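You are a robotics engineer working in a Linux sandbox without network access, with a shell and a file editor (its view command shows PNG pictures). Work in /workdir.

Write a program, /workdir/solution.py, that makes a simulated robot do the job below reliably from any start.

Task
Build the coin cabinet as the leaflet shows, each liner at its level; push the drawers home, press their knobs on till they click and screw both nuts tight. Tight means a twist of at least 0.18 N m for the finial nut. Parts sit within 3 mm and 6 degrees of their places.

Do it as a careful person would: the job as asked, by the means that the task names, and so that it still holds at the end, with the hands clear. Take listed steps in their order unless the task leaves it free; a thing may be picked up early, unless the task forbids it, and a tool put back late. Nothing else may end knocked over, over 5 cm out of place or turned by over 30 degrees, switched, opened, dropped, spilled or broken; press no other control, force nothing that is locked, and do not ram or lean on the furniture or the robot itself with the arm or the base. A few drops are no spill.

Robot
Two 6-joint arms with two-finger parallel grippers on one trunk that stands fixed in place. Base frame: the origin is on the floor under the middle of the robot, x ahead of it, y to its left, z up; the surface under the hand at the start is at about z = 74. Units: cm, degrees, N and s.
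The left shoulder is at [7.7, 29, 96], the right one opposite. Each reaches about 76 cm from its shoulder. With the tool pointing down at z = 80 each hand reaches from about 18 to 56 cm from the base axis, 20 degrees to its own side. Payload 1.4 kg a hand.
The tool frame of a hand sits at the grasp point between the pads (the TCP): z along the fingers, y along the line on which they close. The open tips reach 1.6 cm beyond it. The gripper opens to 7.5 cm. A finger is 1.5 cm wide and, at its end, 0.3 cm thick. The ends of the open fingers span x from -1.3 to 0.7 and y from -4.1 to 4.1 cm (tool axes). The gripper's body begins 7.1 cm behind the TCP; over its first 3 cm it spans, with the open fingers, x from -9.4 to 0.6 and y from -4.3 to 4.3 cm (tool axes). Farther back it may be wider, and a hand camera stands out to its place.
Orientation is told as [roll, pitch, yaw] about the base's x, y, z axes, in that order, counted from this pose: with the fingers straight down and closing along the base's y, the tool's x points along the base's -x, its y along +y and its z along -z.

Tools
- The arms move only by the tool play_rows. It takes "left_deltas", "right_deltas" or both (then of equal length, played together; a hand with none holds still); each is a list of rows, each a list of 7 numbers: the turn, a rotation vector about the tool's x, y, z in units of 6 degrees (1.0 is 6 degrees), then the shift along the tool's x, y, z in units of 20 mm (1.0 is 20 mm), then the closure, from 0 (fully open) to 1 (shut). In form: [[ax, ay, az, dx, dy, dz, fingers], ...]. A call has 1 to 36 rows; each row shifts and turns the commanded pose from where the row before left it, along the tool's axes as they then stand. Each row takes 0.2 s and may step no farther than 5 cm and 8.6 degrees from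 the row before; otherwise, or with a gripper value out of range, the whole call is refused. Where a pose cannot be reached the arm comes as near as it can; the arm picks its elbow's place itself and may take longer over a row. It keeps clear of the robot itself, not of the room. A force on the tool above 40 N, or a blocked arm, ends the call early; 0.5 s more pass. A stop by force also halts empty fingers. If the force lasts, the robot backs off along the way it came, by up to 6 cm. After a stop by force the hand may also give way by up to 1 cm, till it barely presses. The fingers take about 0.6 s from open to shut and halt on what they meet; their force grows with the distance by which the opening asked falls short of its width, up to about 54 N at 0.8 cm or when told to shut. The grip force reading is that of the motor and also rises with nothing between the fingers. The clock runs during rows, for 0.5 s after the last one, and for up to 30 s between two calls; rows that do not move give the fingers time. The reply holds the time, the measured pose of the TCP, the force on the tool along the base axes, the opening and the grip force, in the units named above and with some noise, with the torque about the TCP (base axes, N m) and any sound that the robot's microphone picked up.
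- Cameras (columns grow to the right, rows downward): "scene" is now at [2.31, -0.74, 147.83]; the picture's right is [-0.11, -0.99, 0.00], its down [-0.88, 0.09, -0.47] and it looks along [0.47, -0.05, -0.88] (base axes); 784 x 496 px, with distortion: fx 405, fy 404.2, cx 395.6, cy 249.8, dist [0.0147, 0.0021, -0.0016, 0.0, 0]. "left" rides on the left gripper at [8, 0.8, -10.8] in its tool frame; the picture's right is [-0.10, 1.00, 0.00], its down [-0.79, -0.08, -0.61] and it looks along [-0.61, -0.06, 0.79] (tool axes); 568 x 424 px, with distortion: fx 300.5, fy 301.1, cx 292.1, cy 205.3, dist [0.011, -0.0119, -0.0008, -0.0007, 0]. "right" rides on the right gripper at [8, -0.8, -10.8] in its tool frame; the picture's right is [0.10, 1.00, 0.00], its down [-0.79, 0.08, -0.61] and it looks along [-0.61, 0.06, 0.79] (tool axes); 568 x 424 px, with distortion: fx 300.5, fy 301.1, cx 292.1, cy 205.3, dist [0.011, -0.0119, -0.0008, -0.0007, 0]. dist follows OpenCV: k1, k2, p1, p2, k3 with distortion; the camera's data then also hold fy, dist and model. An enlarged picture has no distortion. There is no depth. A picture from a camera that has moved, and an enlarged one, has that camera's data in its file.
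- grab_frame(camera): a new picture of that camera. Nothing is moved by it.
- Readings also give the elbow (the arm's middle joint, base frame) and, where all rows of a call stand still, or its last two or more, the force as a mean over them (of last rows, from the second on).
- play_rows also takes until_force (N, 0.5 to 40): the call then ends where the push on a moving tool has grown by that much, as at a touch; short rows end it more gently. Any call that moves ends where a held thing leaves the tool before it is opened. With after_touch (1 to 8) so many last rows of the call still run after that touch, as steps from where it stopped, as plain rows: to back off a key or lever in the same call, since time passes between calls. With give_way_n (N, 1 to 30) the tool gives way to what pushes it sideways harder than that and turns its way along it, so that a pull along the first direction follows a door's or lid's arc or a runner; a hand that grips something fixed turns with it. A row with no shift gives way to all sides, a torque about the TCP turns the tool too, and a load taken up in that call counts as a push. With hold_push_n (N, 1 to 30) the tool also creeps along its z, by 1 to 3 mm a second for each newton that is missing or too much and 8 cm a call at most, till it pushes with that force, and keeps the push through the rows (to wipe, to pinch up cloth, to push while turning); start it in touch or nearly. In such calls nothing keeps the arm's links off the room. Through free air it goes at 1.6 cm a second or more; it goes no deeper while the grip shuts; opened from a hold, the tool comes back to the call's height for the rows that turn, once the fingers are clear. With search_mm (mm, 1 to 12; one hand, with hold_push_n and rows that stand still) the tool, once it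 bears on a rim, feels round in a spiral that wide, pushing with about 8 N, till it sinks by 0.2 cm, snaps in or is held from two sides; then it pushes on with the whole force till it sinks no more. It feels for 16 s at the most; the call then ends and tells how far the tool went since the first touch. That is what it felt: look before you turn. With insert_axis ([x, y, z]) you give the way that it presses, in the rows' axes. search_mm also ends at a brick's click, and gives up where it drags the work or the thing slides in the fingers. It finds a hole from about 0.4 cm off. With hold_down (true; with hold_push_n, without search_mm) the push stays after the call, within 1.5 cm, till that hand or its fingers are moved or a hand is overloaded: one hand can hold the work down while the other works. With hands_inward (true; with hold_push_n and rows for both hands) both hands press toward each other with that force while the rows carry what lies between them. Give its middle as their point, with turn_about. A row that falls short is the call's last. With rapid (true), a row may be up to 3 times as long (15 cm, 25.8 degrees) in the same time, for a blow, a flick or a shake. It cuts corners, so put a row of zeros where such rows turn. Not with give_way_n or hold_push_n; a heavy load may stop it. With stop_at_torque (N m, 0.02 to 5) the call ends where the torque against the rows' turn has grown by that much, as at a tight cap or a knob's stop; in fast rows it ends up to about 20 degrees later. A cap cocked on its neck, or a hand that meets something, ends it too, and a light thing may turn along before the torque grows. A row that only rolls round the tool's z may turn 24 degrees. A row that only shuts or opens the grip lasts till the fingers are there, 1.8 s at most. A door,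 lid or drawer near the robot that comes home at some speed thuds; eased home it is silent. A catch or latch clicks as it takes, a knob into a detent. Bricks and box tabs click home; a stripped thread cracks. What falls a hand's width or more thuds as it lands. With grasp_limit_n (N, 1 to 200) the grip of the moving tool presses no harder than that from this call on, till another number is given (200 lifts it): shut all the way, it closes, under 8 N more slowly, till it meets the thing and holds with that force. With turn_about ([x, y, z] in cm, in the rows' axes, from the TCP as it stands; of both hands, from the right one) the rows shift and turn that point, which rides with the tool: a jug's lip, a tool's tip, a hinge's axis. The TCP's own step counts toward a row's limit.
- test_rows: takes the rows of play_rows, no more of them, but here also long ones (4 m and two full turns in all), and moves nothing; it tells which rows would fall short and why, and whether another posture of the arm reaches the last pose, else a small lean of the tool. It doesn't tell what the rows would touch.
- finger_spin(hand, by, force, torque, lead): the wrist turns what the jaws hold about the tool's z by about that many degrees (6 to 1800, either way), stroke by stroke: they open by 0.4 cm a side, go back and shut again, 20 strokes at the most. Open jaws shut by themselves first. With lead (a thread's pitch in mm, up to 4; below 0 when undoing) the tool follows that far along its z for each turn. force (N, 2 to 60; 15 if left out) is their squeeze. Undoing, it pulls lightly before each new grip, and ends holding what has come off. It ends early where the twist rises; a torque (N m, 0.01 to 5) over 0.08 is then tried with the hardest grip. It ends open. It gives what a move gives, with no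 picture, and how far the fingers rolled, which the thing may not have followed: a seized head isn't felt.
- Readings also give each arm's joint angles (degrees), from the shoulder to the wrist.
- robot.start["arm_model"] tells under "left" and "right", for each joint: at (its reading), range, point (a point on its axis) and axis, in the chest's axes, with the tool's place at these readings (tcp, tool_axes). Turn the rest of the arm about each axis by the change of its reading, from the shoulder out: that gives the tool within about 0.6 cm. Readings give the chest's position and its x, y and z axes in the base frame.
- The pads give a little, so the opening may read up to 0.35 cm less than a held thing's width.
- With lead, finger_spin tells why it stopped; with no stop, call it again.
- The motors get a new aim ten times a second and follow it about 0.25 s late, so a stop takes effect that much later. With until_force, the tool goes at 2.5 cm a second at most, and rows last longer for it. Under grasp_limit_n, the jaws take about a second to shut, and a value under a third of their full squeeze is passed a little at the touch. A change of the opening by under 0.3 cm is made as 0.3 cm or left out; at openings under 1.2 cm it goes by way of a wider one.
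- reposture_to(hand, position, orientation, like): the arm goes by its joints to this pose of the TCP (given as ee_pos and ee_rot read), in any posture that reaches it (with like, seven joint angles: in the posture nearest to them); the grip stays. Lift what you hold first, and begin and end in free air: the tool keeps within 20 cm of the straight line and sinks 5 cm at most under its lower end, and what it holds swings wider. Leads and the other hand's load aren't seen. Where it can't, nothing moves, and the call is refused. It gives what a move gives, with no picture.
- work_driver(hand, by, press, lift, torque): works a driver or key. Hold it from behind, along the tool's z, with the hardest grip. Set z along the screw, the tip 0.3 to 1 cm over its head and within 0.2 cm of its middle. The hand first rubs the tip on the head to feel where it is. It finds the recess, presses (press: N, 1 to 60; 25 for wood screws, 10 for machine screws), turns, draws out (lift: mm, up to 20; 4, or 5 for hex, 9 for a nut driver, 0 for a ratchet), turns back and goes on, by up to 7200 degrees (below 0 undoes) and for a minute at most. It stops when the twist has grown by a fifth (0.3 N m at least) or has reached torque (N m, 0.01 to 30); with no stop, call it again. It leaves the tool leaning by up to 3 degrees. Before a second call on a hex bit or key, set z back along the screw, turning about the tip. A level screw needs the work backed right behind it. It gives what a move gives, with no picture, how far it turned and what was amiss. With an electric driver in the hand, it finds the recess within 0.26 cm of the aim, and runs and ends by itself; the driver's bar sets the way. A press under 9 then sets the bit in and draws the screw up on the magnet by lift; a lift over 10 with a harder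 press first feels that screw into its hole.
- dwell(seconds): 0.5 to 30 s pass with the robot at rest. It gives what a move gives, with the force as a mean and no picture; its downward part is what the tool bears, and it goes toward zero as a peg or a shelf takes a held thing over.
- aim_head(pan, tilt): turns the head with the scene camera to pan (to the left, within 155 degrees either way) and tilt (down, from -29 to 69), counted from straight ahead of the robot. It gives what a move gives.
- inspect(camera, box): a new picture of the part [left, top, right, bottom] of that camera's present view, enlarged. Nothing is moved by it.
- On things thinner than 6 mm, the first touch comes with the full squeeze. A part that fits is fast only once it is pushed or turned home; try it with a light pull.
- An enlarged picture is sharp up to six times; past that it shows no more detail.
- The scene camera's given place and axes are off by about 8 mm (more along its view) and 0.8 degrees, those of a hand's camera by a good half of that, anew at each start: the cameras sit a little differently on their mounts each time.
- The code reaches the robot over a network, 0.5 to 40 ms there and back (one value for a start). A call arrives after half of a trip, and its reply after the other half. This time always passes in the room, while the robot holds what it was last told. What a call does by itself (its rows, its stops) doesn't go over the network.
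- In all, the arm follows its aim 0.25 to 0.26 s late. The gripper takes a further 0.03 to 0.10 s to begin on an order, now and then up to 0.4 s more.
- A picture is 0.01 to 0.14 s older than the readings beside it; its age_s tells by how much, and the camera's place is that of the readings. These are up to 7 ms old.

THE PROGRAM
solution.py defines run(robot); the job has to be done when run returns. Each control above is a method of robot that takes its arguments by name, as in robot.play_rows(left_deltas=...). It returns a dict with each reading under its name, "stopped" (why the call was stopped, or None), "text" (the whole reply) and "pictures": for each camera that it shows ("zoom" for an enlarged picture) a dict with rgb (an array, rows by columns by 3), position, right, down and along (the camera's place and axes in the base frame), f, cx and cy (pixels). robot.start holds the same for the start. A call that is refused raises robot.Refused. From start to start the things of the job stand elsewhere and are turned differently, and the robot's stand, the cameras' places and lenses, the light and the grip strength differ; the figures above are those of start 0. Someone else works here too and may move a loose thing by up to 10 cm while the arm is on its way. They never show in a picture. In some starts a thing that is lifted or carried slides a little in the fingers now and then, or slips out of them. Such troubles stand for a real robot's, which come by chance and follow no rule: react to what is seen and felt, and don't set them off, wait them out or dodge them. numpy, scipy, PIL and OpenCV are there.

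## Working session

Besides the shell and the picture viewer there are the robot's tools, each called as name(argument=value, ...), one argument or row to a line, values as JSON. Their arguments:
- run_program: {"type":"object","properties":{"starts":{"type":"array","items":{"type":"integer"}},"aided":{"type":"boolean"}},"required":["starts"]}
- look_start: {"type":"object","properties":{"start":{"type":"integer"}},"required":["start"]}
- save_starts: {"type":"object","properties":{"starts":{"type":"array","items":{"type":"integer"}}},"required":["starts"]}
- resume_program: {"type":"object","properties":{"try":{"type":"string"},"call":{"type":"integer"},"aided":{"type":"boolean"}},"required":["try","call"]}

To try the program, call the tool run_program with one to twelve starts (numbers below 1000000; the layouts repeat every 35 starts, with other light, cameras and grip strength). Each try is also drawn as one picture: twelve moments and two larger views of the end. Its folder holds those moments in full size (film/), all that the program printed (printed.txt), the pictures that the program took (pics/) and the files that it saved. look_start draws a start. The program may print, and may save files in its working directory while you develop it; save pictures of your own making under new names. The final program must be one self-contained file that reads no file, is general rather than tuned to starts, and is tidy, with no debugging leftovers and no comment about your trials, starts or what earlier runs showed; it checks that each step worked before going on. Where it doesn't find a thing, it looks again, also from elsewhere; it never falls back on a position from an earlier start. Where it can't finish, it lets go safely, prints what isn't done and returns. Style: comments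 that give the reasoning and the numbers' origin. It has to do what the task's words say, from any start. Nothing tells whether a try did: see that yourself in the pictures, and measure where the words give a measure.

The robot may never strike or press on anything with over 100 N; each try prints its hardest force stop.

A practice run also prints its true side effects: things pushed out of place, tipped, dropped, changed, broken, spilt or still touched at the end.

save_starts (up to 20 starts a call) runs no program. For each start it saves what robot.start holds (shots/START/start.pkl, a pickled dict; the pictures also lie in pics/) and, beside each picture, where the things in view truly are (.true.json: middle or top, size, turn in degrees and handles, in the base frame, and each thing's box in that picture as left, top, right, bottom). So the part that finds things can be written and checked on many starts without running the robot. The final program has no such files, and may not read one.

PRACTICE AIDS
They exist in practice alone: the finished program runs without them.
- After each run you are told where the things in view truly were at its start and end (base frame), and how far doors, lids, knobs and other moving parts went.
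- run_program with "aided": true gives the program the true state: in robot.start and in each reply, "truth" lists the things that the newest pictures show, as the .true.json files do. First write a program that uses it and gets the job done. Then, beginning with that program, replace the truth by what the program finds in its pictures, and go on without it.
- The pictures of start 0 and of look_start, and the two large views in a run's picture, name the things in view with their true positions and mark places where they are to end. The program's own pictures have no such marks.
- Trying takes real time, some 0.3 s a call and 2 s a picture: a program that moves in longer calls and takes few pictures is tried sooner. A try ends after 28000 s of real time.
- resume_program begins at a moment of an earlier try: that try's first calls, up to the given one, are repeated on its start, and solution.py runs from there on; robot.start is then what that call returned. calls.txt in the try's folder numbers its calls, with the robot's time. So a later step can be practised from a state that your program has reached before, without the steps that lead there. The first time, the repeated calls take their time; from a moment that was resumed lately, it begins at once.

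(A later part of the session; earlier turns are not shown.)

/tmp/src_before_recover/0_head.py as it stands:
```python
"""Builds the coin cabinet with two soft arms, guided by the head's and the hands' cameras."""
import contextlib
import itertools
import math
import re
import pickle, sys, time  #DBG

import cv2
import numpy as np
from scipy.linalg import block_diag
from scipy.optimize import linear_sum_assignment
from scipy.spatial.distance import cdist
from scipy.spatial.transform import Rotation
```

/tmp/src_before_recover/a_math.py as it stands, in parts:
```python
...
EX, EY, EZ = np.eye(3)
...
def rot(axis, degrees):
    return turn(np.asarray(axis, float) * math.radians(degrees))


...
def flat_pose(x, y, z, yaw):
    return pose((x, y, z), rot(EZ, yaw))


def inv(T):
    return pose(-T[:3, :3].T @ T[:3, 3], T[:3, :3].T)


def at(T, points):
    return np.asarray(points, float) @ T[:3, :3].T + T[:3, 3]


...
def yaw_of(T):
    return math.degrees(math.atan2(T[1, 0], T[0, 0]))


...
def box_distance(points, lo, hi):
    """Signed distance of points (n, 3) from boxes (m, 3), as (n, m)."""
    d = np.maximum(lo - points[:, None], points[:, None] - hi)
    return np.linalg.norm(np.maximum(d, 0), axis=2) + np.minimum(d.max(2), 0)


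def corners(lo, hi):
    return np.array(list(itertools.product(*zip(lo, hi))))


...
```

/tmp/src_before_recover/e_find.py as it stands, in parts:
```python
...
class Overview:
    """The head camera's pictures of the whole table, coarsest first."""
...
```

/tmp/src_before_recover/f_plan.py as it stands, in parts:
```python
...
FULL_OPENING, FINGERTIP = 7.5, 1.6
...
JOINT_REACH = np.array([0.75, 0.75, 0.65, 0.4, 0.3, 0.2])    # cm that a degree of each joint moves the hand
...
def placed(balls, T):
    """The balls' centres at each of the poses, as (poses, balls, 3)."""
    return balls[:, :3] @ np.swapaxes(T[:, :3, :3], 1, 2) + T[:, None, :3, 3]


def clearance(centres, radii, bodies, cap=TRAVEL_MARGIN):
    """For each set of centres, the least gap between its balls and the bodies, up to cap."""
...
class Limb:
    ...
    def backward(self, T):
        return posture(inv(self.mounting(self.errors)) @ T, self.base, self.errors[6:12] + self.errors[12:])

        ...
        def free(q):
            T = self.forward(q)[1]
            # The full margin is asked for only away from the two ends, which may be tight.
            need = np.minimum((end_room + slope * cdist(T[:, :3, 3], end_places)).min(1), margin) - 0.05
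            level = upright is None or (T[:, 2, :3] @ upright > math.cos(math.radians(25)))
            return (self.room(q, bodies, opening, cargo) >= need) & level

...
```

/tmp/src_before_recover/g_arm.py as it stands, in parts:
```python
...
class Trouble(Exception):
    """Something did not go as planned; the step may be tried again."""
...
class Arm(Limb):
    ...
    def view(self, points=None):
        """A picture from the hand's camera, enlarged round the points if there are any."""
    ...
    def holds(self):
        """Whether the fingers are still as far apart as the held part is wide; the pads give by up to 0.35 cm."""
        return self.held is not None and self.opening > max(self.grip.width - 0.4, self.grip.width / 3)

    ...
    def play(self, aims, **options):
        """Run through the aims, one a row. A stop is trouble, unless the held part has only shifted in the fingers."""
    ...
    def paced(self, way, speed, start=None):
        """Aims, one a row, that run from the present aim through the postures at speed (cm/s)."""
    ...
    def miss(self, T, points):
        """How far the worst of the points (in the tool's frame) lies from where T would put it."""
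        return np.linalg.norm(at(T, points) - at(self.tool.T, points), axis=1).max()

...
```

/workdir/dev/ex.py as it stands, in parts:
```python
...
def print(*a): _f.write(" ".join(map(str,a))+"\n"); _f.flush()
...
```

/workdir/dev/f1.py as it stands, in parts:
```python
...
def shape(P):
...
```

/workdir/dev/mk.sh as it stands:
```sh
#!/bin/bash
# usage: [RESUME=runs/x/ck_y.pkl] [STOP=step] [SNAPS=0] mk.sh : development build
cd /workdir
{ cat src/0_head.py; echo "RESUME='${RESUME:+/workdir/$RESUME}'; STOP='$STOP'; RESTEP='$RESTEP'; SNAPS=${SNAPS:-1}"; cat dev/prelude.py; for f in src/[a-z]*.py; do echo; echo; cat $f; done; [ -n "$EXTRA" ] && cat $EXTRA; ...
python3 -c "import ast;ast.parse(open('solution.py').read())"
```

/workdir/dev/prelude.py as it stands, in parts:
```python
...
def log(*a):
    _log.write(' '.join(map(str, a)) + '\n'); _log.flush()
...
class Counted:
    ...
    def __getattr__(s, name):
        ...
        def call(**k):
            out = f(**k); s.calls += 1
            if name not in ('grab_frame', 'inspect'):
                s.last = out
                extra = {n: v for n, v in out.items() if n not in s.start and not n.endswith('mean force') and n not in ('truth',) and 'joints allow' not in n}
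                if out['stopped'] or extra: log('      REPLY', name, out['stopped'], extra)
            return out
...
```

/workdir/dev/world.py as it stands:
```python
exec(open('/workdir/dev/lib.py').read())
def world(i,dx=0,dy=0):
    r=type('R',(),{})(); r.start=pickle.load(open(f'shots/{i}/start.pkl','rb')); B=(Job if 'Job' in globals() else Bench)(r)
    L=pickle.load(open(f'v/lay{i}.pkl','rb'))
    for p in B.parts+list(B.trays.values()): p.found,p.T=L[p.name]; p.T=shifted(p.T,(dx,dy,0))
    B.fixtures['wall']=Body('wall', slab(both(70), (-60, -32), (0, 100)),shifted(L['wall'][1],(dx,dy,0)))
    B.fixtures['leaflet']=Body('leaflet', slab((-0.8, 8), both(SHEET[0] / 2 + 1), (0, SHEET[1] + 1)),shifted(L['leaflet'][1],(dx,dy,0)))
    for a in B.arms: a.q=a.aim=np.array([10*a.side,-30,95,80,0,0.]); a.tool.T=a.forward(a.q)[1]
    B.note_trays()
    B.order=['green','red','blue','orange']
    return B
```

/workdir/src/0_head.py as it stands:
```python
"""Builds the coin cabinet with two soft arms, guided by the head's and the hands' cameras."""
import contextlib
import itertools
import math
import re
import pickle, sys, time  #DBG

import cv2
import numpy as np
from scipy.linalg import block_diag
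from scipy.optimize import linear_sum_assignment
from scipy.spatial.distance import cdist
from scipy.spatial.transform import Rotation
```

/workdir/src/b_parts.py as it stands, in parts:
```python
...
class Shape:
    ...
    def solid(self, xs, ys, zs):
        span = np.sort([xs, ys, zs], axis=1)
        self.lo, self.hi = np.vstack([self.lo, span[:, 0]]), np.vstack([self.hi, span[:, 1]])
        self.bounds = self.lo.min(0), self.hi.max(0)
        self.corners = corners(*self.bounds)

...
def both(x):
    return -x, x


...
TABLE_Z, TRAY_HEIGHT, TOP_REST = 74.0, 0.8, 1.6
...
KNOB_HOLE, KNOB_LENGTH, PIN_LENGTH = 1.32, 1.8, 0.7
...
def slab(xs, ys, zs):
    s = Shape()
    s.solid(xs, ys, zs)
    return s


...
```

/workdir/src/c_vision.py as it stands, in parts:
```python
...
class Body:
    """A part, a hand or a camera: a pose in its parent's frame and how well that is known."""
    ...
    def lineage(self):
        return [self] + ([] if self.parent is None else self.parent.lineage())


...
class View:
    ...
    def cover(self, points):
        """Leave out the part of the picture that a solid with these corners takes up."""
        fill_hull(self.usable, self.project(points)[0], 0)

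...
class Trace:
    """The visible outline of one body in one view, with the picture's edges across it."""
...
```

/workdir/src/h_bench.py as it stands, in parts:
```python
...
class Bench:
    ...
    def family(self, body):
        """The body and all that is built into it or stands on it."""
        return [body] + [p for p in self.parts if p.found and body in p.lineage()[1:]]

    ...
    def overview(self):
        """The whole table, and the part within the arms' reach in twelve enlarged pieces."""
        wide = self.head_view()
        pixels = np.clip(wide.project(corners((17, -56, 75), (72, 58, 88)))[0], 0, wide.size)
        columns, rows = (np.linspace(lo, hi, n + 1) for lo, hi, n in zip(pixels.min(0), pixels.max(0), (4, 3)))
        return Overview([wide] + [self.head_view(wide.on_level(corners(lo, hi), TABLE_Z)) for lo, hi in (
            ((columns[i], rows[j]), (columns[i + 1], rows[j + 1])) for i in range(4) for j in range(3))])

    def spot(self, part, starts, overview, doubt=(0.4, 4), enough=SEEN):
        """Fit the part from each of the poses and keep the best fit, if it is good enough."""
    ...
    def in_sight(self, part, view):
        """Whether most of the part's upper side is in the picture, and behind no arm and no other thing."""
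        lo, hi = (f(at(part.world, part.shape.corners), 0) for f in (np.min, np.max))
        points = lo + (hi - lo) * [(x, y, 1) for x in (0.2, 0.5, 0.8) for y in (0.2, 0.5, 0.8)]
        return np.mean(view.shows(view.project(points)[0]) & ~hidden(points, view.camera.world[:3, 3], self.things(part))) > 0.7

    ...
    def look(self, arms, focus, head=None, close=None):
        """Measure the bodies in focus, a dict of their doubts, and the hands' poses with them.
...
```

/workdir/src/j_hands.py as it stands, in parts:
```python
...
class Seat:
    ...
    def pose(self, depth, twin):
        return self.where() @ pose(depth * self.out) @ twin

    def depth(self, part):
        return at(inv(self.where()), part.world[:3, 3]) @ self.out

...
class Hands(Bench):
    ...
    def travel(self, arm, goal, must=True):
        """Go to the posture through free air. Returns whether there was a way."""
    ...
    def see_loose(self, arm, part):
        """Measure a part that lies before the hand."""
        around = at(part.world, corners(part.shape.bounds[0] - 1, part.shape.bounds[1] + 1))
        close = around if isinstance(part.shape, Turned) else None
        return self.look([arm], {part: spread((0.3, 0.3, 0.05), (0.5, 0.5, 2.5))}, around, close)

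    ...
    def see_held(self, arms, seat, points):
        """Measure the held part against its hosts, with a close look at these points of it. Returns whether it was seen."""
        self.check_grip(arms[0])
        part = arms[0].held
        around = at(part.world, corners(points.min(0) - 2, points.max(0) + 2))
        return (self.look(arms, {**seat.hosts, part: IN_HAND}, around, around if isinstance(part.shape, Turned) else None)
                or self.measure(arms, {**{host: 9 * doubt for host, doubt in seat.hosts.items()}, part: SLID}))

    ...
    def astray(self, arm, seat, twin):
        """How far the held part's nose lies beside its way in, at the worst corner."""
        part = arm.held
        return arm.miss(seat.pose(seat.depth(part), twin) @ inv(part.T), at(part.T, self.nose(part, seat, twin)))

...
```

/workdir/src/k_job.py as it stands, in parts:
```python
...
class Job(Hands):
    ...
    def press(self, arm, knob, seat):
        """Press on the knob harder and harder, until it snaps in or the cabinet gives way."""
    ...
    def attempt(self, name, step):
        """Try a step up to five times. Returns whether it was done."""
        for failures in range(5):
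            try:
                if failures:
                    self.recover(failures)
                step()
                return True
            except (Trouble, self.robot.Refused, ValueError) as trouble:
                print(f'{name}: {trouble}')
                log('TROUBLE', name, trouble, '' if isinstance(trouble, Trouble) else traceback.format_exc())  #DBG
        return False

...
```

```bash
cd /workdir; cp -r src /tmp/src_041; dev/pa <<'E'
@@ f_
<<<<
LINK_RADII = np.repeat([5.0, 4.8, 4.2, 4.0], (6, 7, 2, 1))
====
LINK_RADII = np.repeat([5.0, 4.8, 4.2, 4.0], (6, 7, 2, 1))
# The robot's own parts: the plate that carries the arms, the head's mast and the arms' feet. The robot cuts
# a move short where these balls round the hand would meet them; the sizes are those that test_rows tells.
PLATE, MAST = ((-25, 16.5), both(43.6), (79, 86.5)), ((-10, 9), both(9), (60, 155))
TRUNK = Body('trunk', slab(*PLATE))
for spans in (MAST, ((-1, 13), (23, 37), (86, 103)), ((-1, 13), (-37, -23), (86, 103))):
    TRUNK.shape.solid(*spans)
GUARD_BALLS = np.array([(x, k * y, z, r) for k in both(1) for x, y, z, r in (
    (0, 3.6, 1.8, 1.2), (-1.1, 3.4, -2, 2.6), (-0.6, 5.1, -5.5, 2.2), (-7.2, 4.1, -6.6, 3.2), (-4.5, 0, -11.8, 2.8), (8.4, 0, -12, 2.1))])
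>>>>
<<<<
        self.q, self.opening, self.other = np.zeros(6), FULL_OPENING, None
====
        self.q, self.opening, self.other = np.zeros(6), FULL_OPENING, None
        # After mishaps: how much more room the trunk is given (cm), and the postures in which they came about.
        self.shyness, self.taboos = 0.0, []
>>>>
<<<<
        room = clearance(centres, radii, bodies)
        if wary:
====
        room = np.minimum(clearance(centres, radii, bodies), clearance(placed(GUARD_BALLS, T), GUARD_BALLS[:, 3] + self.shyness, [TRUNK]))
        if wary:
>>>>
<<<<
    def route(self, goal,
====
    def unlucky(self, q):
        """How much each posture is like those in which the present step has failed, 1 for each that it equals."""
        return sum(np.exp(-np.sum(((q - taboo) / (10, 10, 10, 20, 20, 20)) ** 2, -1)) for taboo in self.taboos) + 0 * q[..., 0]

    def route(self, goal,
>>>>
@@ g_
<<<<
        if reply['stopped']:
            self.aim = self.q
        return reply['stopped']
====
        # A row that is out of reach also ends the call.
        stopped = reply['stopped'] or next((f'fell short in {why}' for key, why in reply.items() if 'out of reach' in key), None)
        if stopped:
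            self.aim = self.q
            self.shyness += 0.5 * ("robot's body" in stopped)
        return stopped
>>>>
<<<<
        self.play(np.vstack([self.paced([b], speed, a) for a, b in zip([self.aim, *way], way)]))
====
        aims = np.vstack([self.aim] + [self.paced([b], speed, a) for a, b in zip([self.aim, *way], way)])
        try:
            self.play(aims[1:])
        except Trouble:
            # The way that it came is known to be free.
            k = (np.abs(aims - self.q) @ JOINT_REACH).argmin()
            if k > 1 and (self.holds() or not self.held):
                self.play(self.paced(aims[max(k - 4, 0):k - 1][::-1], 6))
            raise
>>>>
<<<<
        if self.miss(T, points) > 0.5:
====
        if self.miss(T, points) > 5:
            raise Trouble(f'the {self.name} hand is far from where it should be')
        if self.miss(T, points) > 0.5:
>>>>
@@ h_
<<<<
        # The table, the plate that carries…(60, 155)))}
====
        self.fixtures = {'table': Body('table', slab((0, 120), both(100), (TABLE_Z - 10, TABLE_Z))),
                         'plate': Body('plate', slab(*PLATE)), 'mast': Body('mast', slab(*MAST))}
>>>>
<<<<
        view.cover(corners((0, -42, 90), (15.9, 42, 90.4)))
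====
        view.cover(corners((0, -44, PLATE[2][1]), (PLATE[0][1] + 0.3, 44, PLATE[2][1])))
>>>>
<<<<
            if part.found and part.parent is None and self.in_sight(part, overview.views[0]):
                if not self.spot(part, [part.T], overview, (0.2, 2), 0.55):
                    self.spot(part, [part.T], overview, (1.2, 8))
====
            if part is self.plinth and len(self.family(part)) > 1:
                self.find_cabinet(overview)
            elif part.found and part.parent is None and self.in_sight(part, overview.views[0]):
                if not self.spot(part, [part.T], overview, (0.2, 2), 0.55):
                    self.spot(part, [part.T], overview, (1.2, 8))
>>>>
<<<<
    def survey(self, overview):
====
    def find_cabinet(self, overview):
        """Once something stands on the plinth it is looked for as a whole, and stays an obstacle in any case."""
        T = self.plinth.T
        grid = [flat_pose(x, y, 0, yaw) for x in range(-10, 11, 4) for y in range(-10, 11, 4) for yaw in (-20, 0, 20)]
        for starts, doubt in (([T], (0.2, 2)), ([T], (1.2, 8)), ([T @ G for G in grid], (1.5, 8))):
            seen = self.spot(self.plinth, starts, overview if len(starts) == 1 else Overview(overview.views[:1]), doubt)
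            self.plinth.found = True
            if seen:
                self.plinth.T = flat_pose(*self.plinth.T[:2, 3], TABLE_Z, yaw_of(self.plinth.T))
                return
        raise Trouble('the cabinet is not seen')

    def survey(self, overview):
>>>>
<<<<
        around = [p for p in things if p not in focus and not isinstance(p.shape, Turned)…seen, tools = list(focus) + around[:7], [arm.tool for arm in arms]
====
        around = [p for p in things if p not in focus and not isinstance(p.shape, Turned)
                  and all(arm in arms or arm.tool not in p.lineage() for arm in self.arms)]
        around.sort(key=lambda p: box_distance(at(inv(p.world), [middle]), *(b[None] for b in p.shape.bounds))[0, 0])
        # The nearest that show at all are taken, and those that show most in each picture.
        counts = np.array([[Trace(view, p, things, 0).count for p in around] for view in self.views])
        chosen = [*np.flatnonzero(counts.sum(0) > 10)[:6], *(k for row in counts for k in np.argsort(-row)[:2] if row[k] > 10)]
        around = [around[k] for k in dict.fromkeys(chosen)]
        seen, tools = list(focus) + around, [arm.tool for arm in arms]
>>>>
<<<<
for p in around[:7]])  #DBG
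====
for p in around])  #DBG
>>>>
@@ i_
<<<<
    score[np.outer(
====
    score -= 2.5 * arm.unlucky(q).max(2)
    score[np.outer(
>>>>
@@ j_
<<<<
        for yaw, lean in ((0, 0), (-50 * arm.side, 20)):…            if not self.look([arm], {}):
====
        for yaws, lean in (((0, 20, 40), 10), ((-50, -35, -20, 50, 70), -10)):
            q, slack = arm.backward(np.array([pose((min(tray.T[0, 3] - 6, 38), np.clip(tray.T[1, 3], -34, 34), 97),
                                                   rot(EZ, arm.side * yaw) @ rot(EY, 180 + lean)) for yaw in yaws]))
            self.travel(arm, q[(np.minimum(slack, 5) - 0.01 * np.arange(len(q)) - 5 * arm.unlucky(q)).argmax()])
            if not self.look([arm], {}):
>>>>
<<<<
            if not self.see_loose(arm, part):
====
            if not self.see_loose(arm, part):
                part.found = part is self.plinth or part.parent is not None
>>>>
<<<<
        score = sine - 0.02 * np.linalg.norm(point - eyes, axis=1) - 0.0005 * np.abs(q - arm.q).sum(1)
====
        score = sine - 0.02 * np.linalg.norm(point - eyes, axis=1) - 0.0005 * np.abs(q - arm.q).sum(1) - 0.5 * arm.unlucky(q)
>>>>
@@ k_
<<<<
            # With its pin in the hole a knob would draw the drawer out. So it is let go, clicked or not.
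            self.press(arms[0], knob, seat)
====
            # The drawer and the grip give, so a pin beside the hole feels much like one in it.
            self.see_held(arms, seat, knob.shape.corners)
            log('  pin: depth %.2f astray %.2f' % (seat.depth(knob), self.astray(arms[0], seat, stop.twin)))  #DBG
            if seat.depth(knob) > 0.7 * PIN_LENGTH:
                return False
            # With its pin in the hole a knob would draw the drawer out. So it is let go, clicked or not.
            self.press(arms[0], knob, seat)
>>>>
<<<<
        for failures in range(5):
            try:
====
        for arm in self.arms:
            arm.taboos = []
        for failures in range(5):
            try:
>>>>
<<<<
                print(f'{name}: {trouble}')
====
                print(f'{name}: {trouble}')
                for arm in self.arms:
                    arm.taboos.append(arm.q)
>>>>
@@ dev/prelude.py
<<<<
    for a in job.arms: a.heard = ''
====
    for a in job.arms:
        a.heard = ''; a.taboos = []; a.shyness = getattr(a, 'shyness', 0.0)
    job.fixtures['plate'].shape = slab(*PLATE)
>>>>
<<<<
and 'joints allow' not in n}
====
and 'joints allow' not in n and n != 'stops so far'}
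>>>>
E
cat dev/b1.py; cat dev/s1.py | head -40; ls v/lay*.pkl shots | tr '\n' ' '
```

```text
# dry planning of the whole job
exec(open('/workdir/dev/world.py').read())
G=grip_table()
def dry(B):
    B.grips=G; out=[]
    B.drawers.sort(key=lambda d:(round(at(inv(B.between),d.T[:3,3])[0]/8),d.T[1,3]))
    def routes(p,m):
        a=m.arm; keep=p.T; r=''
        def tr(T):
            q=a.backward(T)[0]; cargo=up=None
            if a.held: cargo=skin(p,a.tool.T); up=p.T[:3,2] if p.kind=='drawer' else None
            w=a.route(q,B.obstacles(a.tool),m.grip.width+.8,cargo,up); put(T); return '!' if w is None else "'"*max(0,len(w)-4)
        def put(T): a.q=a.backward(T)[0]; a.tool.T=a.forward(a.q)[1]
        S=m.start.T@m.grip.T; E=m.end.T@m.grip.T
        r+=tr(drawn_back(S,m.grip.back)).replace('!','?'); put(shifted(S,m.start.out+.3*EZ)); p.parent=a.tool; p.T=inv(m.grip.T); a.held=p
        r+=tr(shifted(E,m.end.out*(1+.3/np.linalg.norm(m.end.out)))); a.held=p.parent=None; p.T=m.end.T; put(drawn_back(E,m.grip.back+.3))
        r+=tr(a.forward(PARK*(a.side,1,1,1,1,1))[1]).replace('!','%'); p.T=keep
        return r
    def draw(tray,panel):
        d=panel.T[0,3]-PANEL_X
        if d<1.5: return
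        try: best_grip(B.arms,[Stop(panel.T,-EX*(d+1))],hooks(panel.kind),B.obstacles(panel))
        except Trouble: out.append('NO HOOK')
        with B.loaded(tray): tray.T=shifted(tray.T,-EX*d)
    def back(tray):
        d=apart(tray.T,B.homes[tray])[0]
        with B.loaded(tray): tray.T=B.homes[tray]
        point = (14.38, 0, 2.3) if tray.kind == 'left tray' else (14.3, -5.6, 1.4)
        try: d>1.5 and best_grip(B.arms,[Stop(tray.T@pose(point)@pose((-.4,0,0)),-EX*(d+1))],pokes(),B.obstacles())
        except Trouble: out.append('NO POKE')
    def place(p,T,host): p.parent=None; p.T=T; p.attach(host)
    def go(p,seat,host,*a):
        r=p.name[:1].upper()+':'
        for _ in range(3):
            ends=seat.stops(p.kind); m=B.plan(p,ends,lambda:B.spots(p)) if p.found else None
            if m is None: r+='NONE'; break
            r+=f'{m.arm.name[0]}{-m.score:.1f}'+routes(p,m)
            if m.end in ends: break
            p.T=m.end.T; r+='>'
        out.append(r); p.found=True; place(p,shifted(seat.where(),-seat.sink*EZ),host)
    def aside(p,spots):
        m=B.plan(p,spots,list); out.append('aside '+(f'{m.arm.name[0]}{-m.score:.1f}' if m else 'NONE'))
        if m: p.T=m.end.T
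    def push(body,point,seat,*a):
        try: best_grip(B.arms,[Stop(seat.pose(.4,pose(point)),seat.outward()*5)],pokes(),B.obstacles())
        except Trouble: out.append('NO PUSH')
    B.fit_part=go; B.draw_near=draw; B.put_back=back; B.set_aside=aside
    B.push_home=lambda d,z: push(d,(0,0,1.3),Seat(B.between_sides(DRAWER_FRONT,z),out=-EX))
    def carry(goal,h):
        for arm in B.arms:
            grips=[Grip(pose(R=rot(EZ,-arm.side*hd)@rot(EY,90+dip)),.5,0,3.3) for hd in range(10,81,10) for dip in (15,30,45)]
            try: best_grip([arm],[Stop(pose(at(T,(0,arm.side*ROD_Y,h))),3.5*EZ) for T in (B.plinth.T,goal)],grips,B.obstacles(B.plinth))
            except Trouble: out.append('NO CARRY')
        B.plinth.T=goal
    B.carry_plinth=carry; B.park=lambda a:None
    B.clear(Body('site', slab(both(7.3), both(9.2), (0, 15)), B.site())); B.plinth.T=B.site()
    for n,s in B.steps()[2:]:
        try: s()
        except Trouble as e: out.append('TROUBLE '+str(e))
    if not any(n=='top' for n,s in B.steps()):
        go(B.top,Seat(B.in_cabinet(pose((0,0,TOP_FOOT))),{},(2.5,)),B.plinth)
        draw(B.trays['right tray'],B.board)
        for n,y in zip(B.nuts,both(ROD_Y)): go(n,Seat(B.in_cabinet(pose((0,y,TOP_FOOT+1.17))),{},(1.4,)),B.plinth)
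        go(B.board,Seat(B.in_cabinet(pose((4.78,0,TOP_FOOT+0.3))),{},(0.9,)),B.plinth); back(B.trays['right tray'])
    return ' '.join(out)
import sys
for i in map(int,sys.argv[1:]):
    t=time.time(); B=world(i); print(i,B.between[:2,3].round(),dry(B),'%.0fs'%(time.time()-t),flush=True)
exec(open('/workdir/dev/lib.py').read())
import json
VERB=int(os.environ.get('V',0))
for i in map(int,sys.argv[1:]):
    r=Fake(glob.glob(f'runs/007_start{i}/log.pkl')[-1]); t=time.time(); B=Bench(r)
    for a in B.arms: a.read(r.read)
    o=B.overview(); t1=time.time(); B.survey(o); ok=B.orient_plinth()
    T=[x for f in glob.glob(f'shots/{i}/pics/*.true.json') for x in json.load(open(f))['things']]
    C=np.array([x['centre'] for x in T]); F=[p for p in B.parts if p.found and p.kind not in('nut','knob')]
    D=np.array([C[np.argmin(np.linalg.norm(C-p.middle,axis=1))]-p.middle for p in F]); A=np.c_[np.ones(len(F)),[p.middle[:2] for p in F]]
    res=D-A@np.linalg.lstsq(A,D,rcond=None)[0]
    print(i,'%.0f+%.0fs'%(t1-t,time.time()-t1),'missing',[p.name for p in B.parts if not p.found],''.join(c[0] for c in B.order or '?'),'plinth',ok,round(yaw_of(B.plinth.T)),'top',round(yaw_of(B.top.T)),'off',D.mean(0),'worst',F[np.abs(res).max(1).argmax()].name,np.abs(res).max().round(2),' '.join('%d'%(p.share*100) for p in B.parts if p.found),flush=True)
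    r.V=r.P=None; B.wide=None; pickle.dump({p.name:(p.found,p.T) for p in B.parts+list(B.trays.values())}|{k:(1,b.T) for k,b in B.fixtures.items()},open(f'v/lay{i}.pkl','wb'))
    ims=globals().setdefault('ims',[])
    for p in B.nuts+B.knobs:
        if p.found:
            v=max(o.views[1:],key=lambda v:-np.abs((v.project(p.middle)[0]-v.size/2)/v.size).max()); c=v.project(p.middle)[0]
            ims.append(cv2.getRectSubPix(draw(v,[p],sc=1),(90,90),tuple(map(float,c))))
        else: ims.append(np.zeros((90,90,3),np.uint8))
    tile(ims,12,'b')
    if VERB: tile([draw(o.views[k],B.things(),sc=1) for k in(2,3,5,6)],2,'a')
v/lay0.pkl v/lay1.pkl v/lay10.pkl v/lay11.pkl v/lay2.pkl v/lay3.pkl v/lay4.pkl v/lay5.pkl v/lay6.pkl v/lay7.pkl v/lay8.pkl v/lay9.pkl  shots: 0 1 10 11 12 13 14 15 16 17 18 19 2 20 21 22 23 24 25 26 27 28 29 3 30 31 32 33 34 4 5 6 7 8 9 
```

```bash
cd /workdir; dev/pa <<'E'
@@ j_
<<<<
                part.found = part is self.plinth or part.parent is not None
====
                part.doubted = True
>>>>
@@ h_
<<<<
    clicked = False
====
    doubted = False     # a close look has not shown it where it should be
    clicked = False
>>>>
<<<<
            elif part.found and part.parent is None and self.in_sight(part, overview.views[0]):
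====
            elif part.found and part.parent is None and (part.doubted or self.in_sight(part, overview.views[0])):
                part.doubted = False
>>>>
E
cat > dev/sum.sh <<'E'
#!/bin/bash
# usage: sum.sh [batch] : one line per start plus its troubles
cd /workdir; b=${1:-$(ls runs | sort | tail -1 | cut -c1-3)}
for d in $(ls -d runs/${b}_* | sort -t t -k3 -n); do
  echo "${d#runs/}: $(tail -1 $d/printed.txt | cut -c1-60) | $(grep CHECKPOINT $d/dbg.txt | tail -1 | cut -d' ' -f3-)"
  grep -n "^TROUBLE\|Error" $d/dbg.txt | sed 's/TROUBLE //; s/(the readings.*//; s/the force on the tool passed its limit/force/' | cut -c1-${W:-130} | awk -F: '{k=$0; sub(/^[0-9]*:/,"",k); if(k==p){n++}else{if(n)print "     +"n; n=0; print "   "$0}; p=k} END{if(n)print "     +"n}'
done
E
chmod +x dev/sum.sh; cat > dev/l <<'E'
#!/bin/bash
# usage: l run from to : lines of a log, without the small print (A=1: with it)
d=$(ls -d /workdir/runs/$1 | tail -1); f='^travel\|   step\|^ closed\|^      [a-z]\|spot \|brass '; [ -n "$A" ] && f='^$'
awk -v a=$2 -v b=$3 'NR>=a&&NR<=b{print NR" "$0}' $d/dbg.txt | sed 's/np.float64//g; s/  */ /2g' | while IFS= read -r l; do echo "$l"; done | awk -v w=${W:-170} '{print substr($0,1,w)}' > /tmp/l.txt
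if [ -n "$A" ]; then cat /tmp/l.txt; else awk -v a=$2 -v b=$3 'NR>=a&&NR<=b && !/^travel|   step|^ closed|^      [a-z]|spot |brass /{print NR}' $d/dbg.txt | while read n; do grep "^$n " /tmp/l.txt; done; fi
E
chmod +x dev/l; dev/mk.sh
```

```text
(no output)
```

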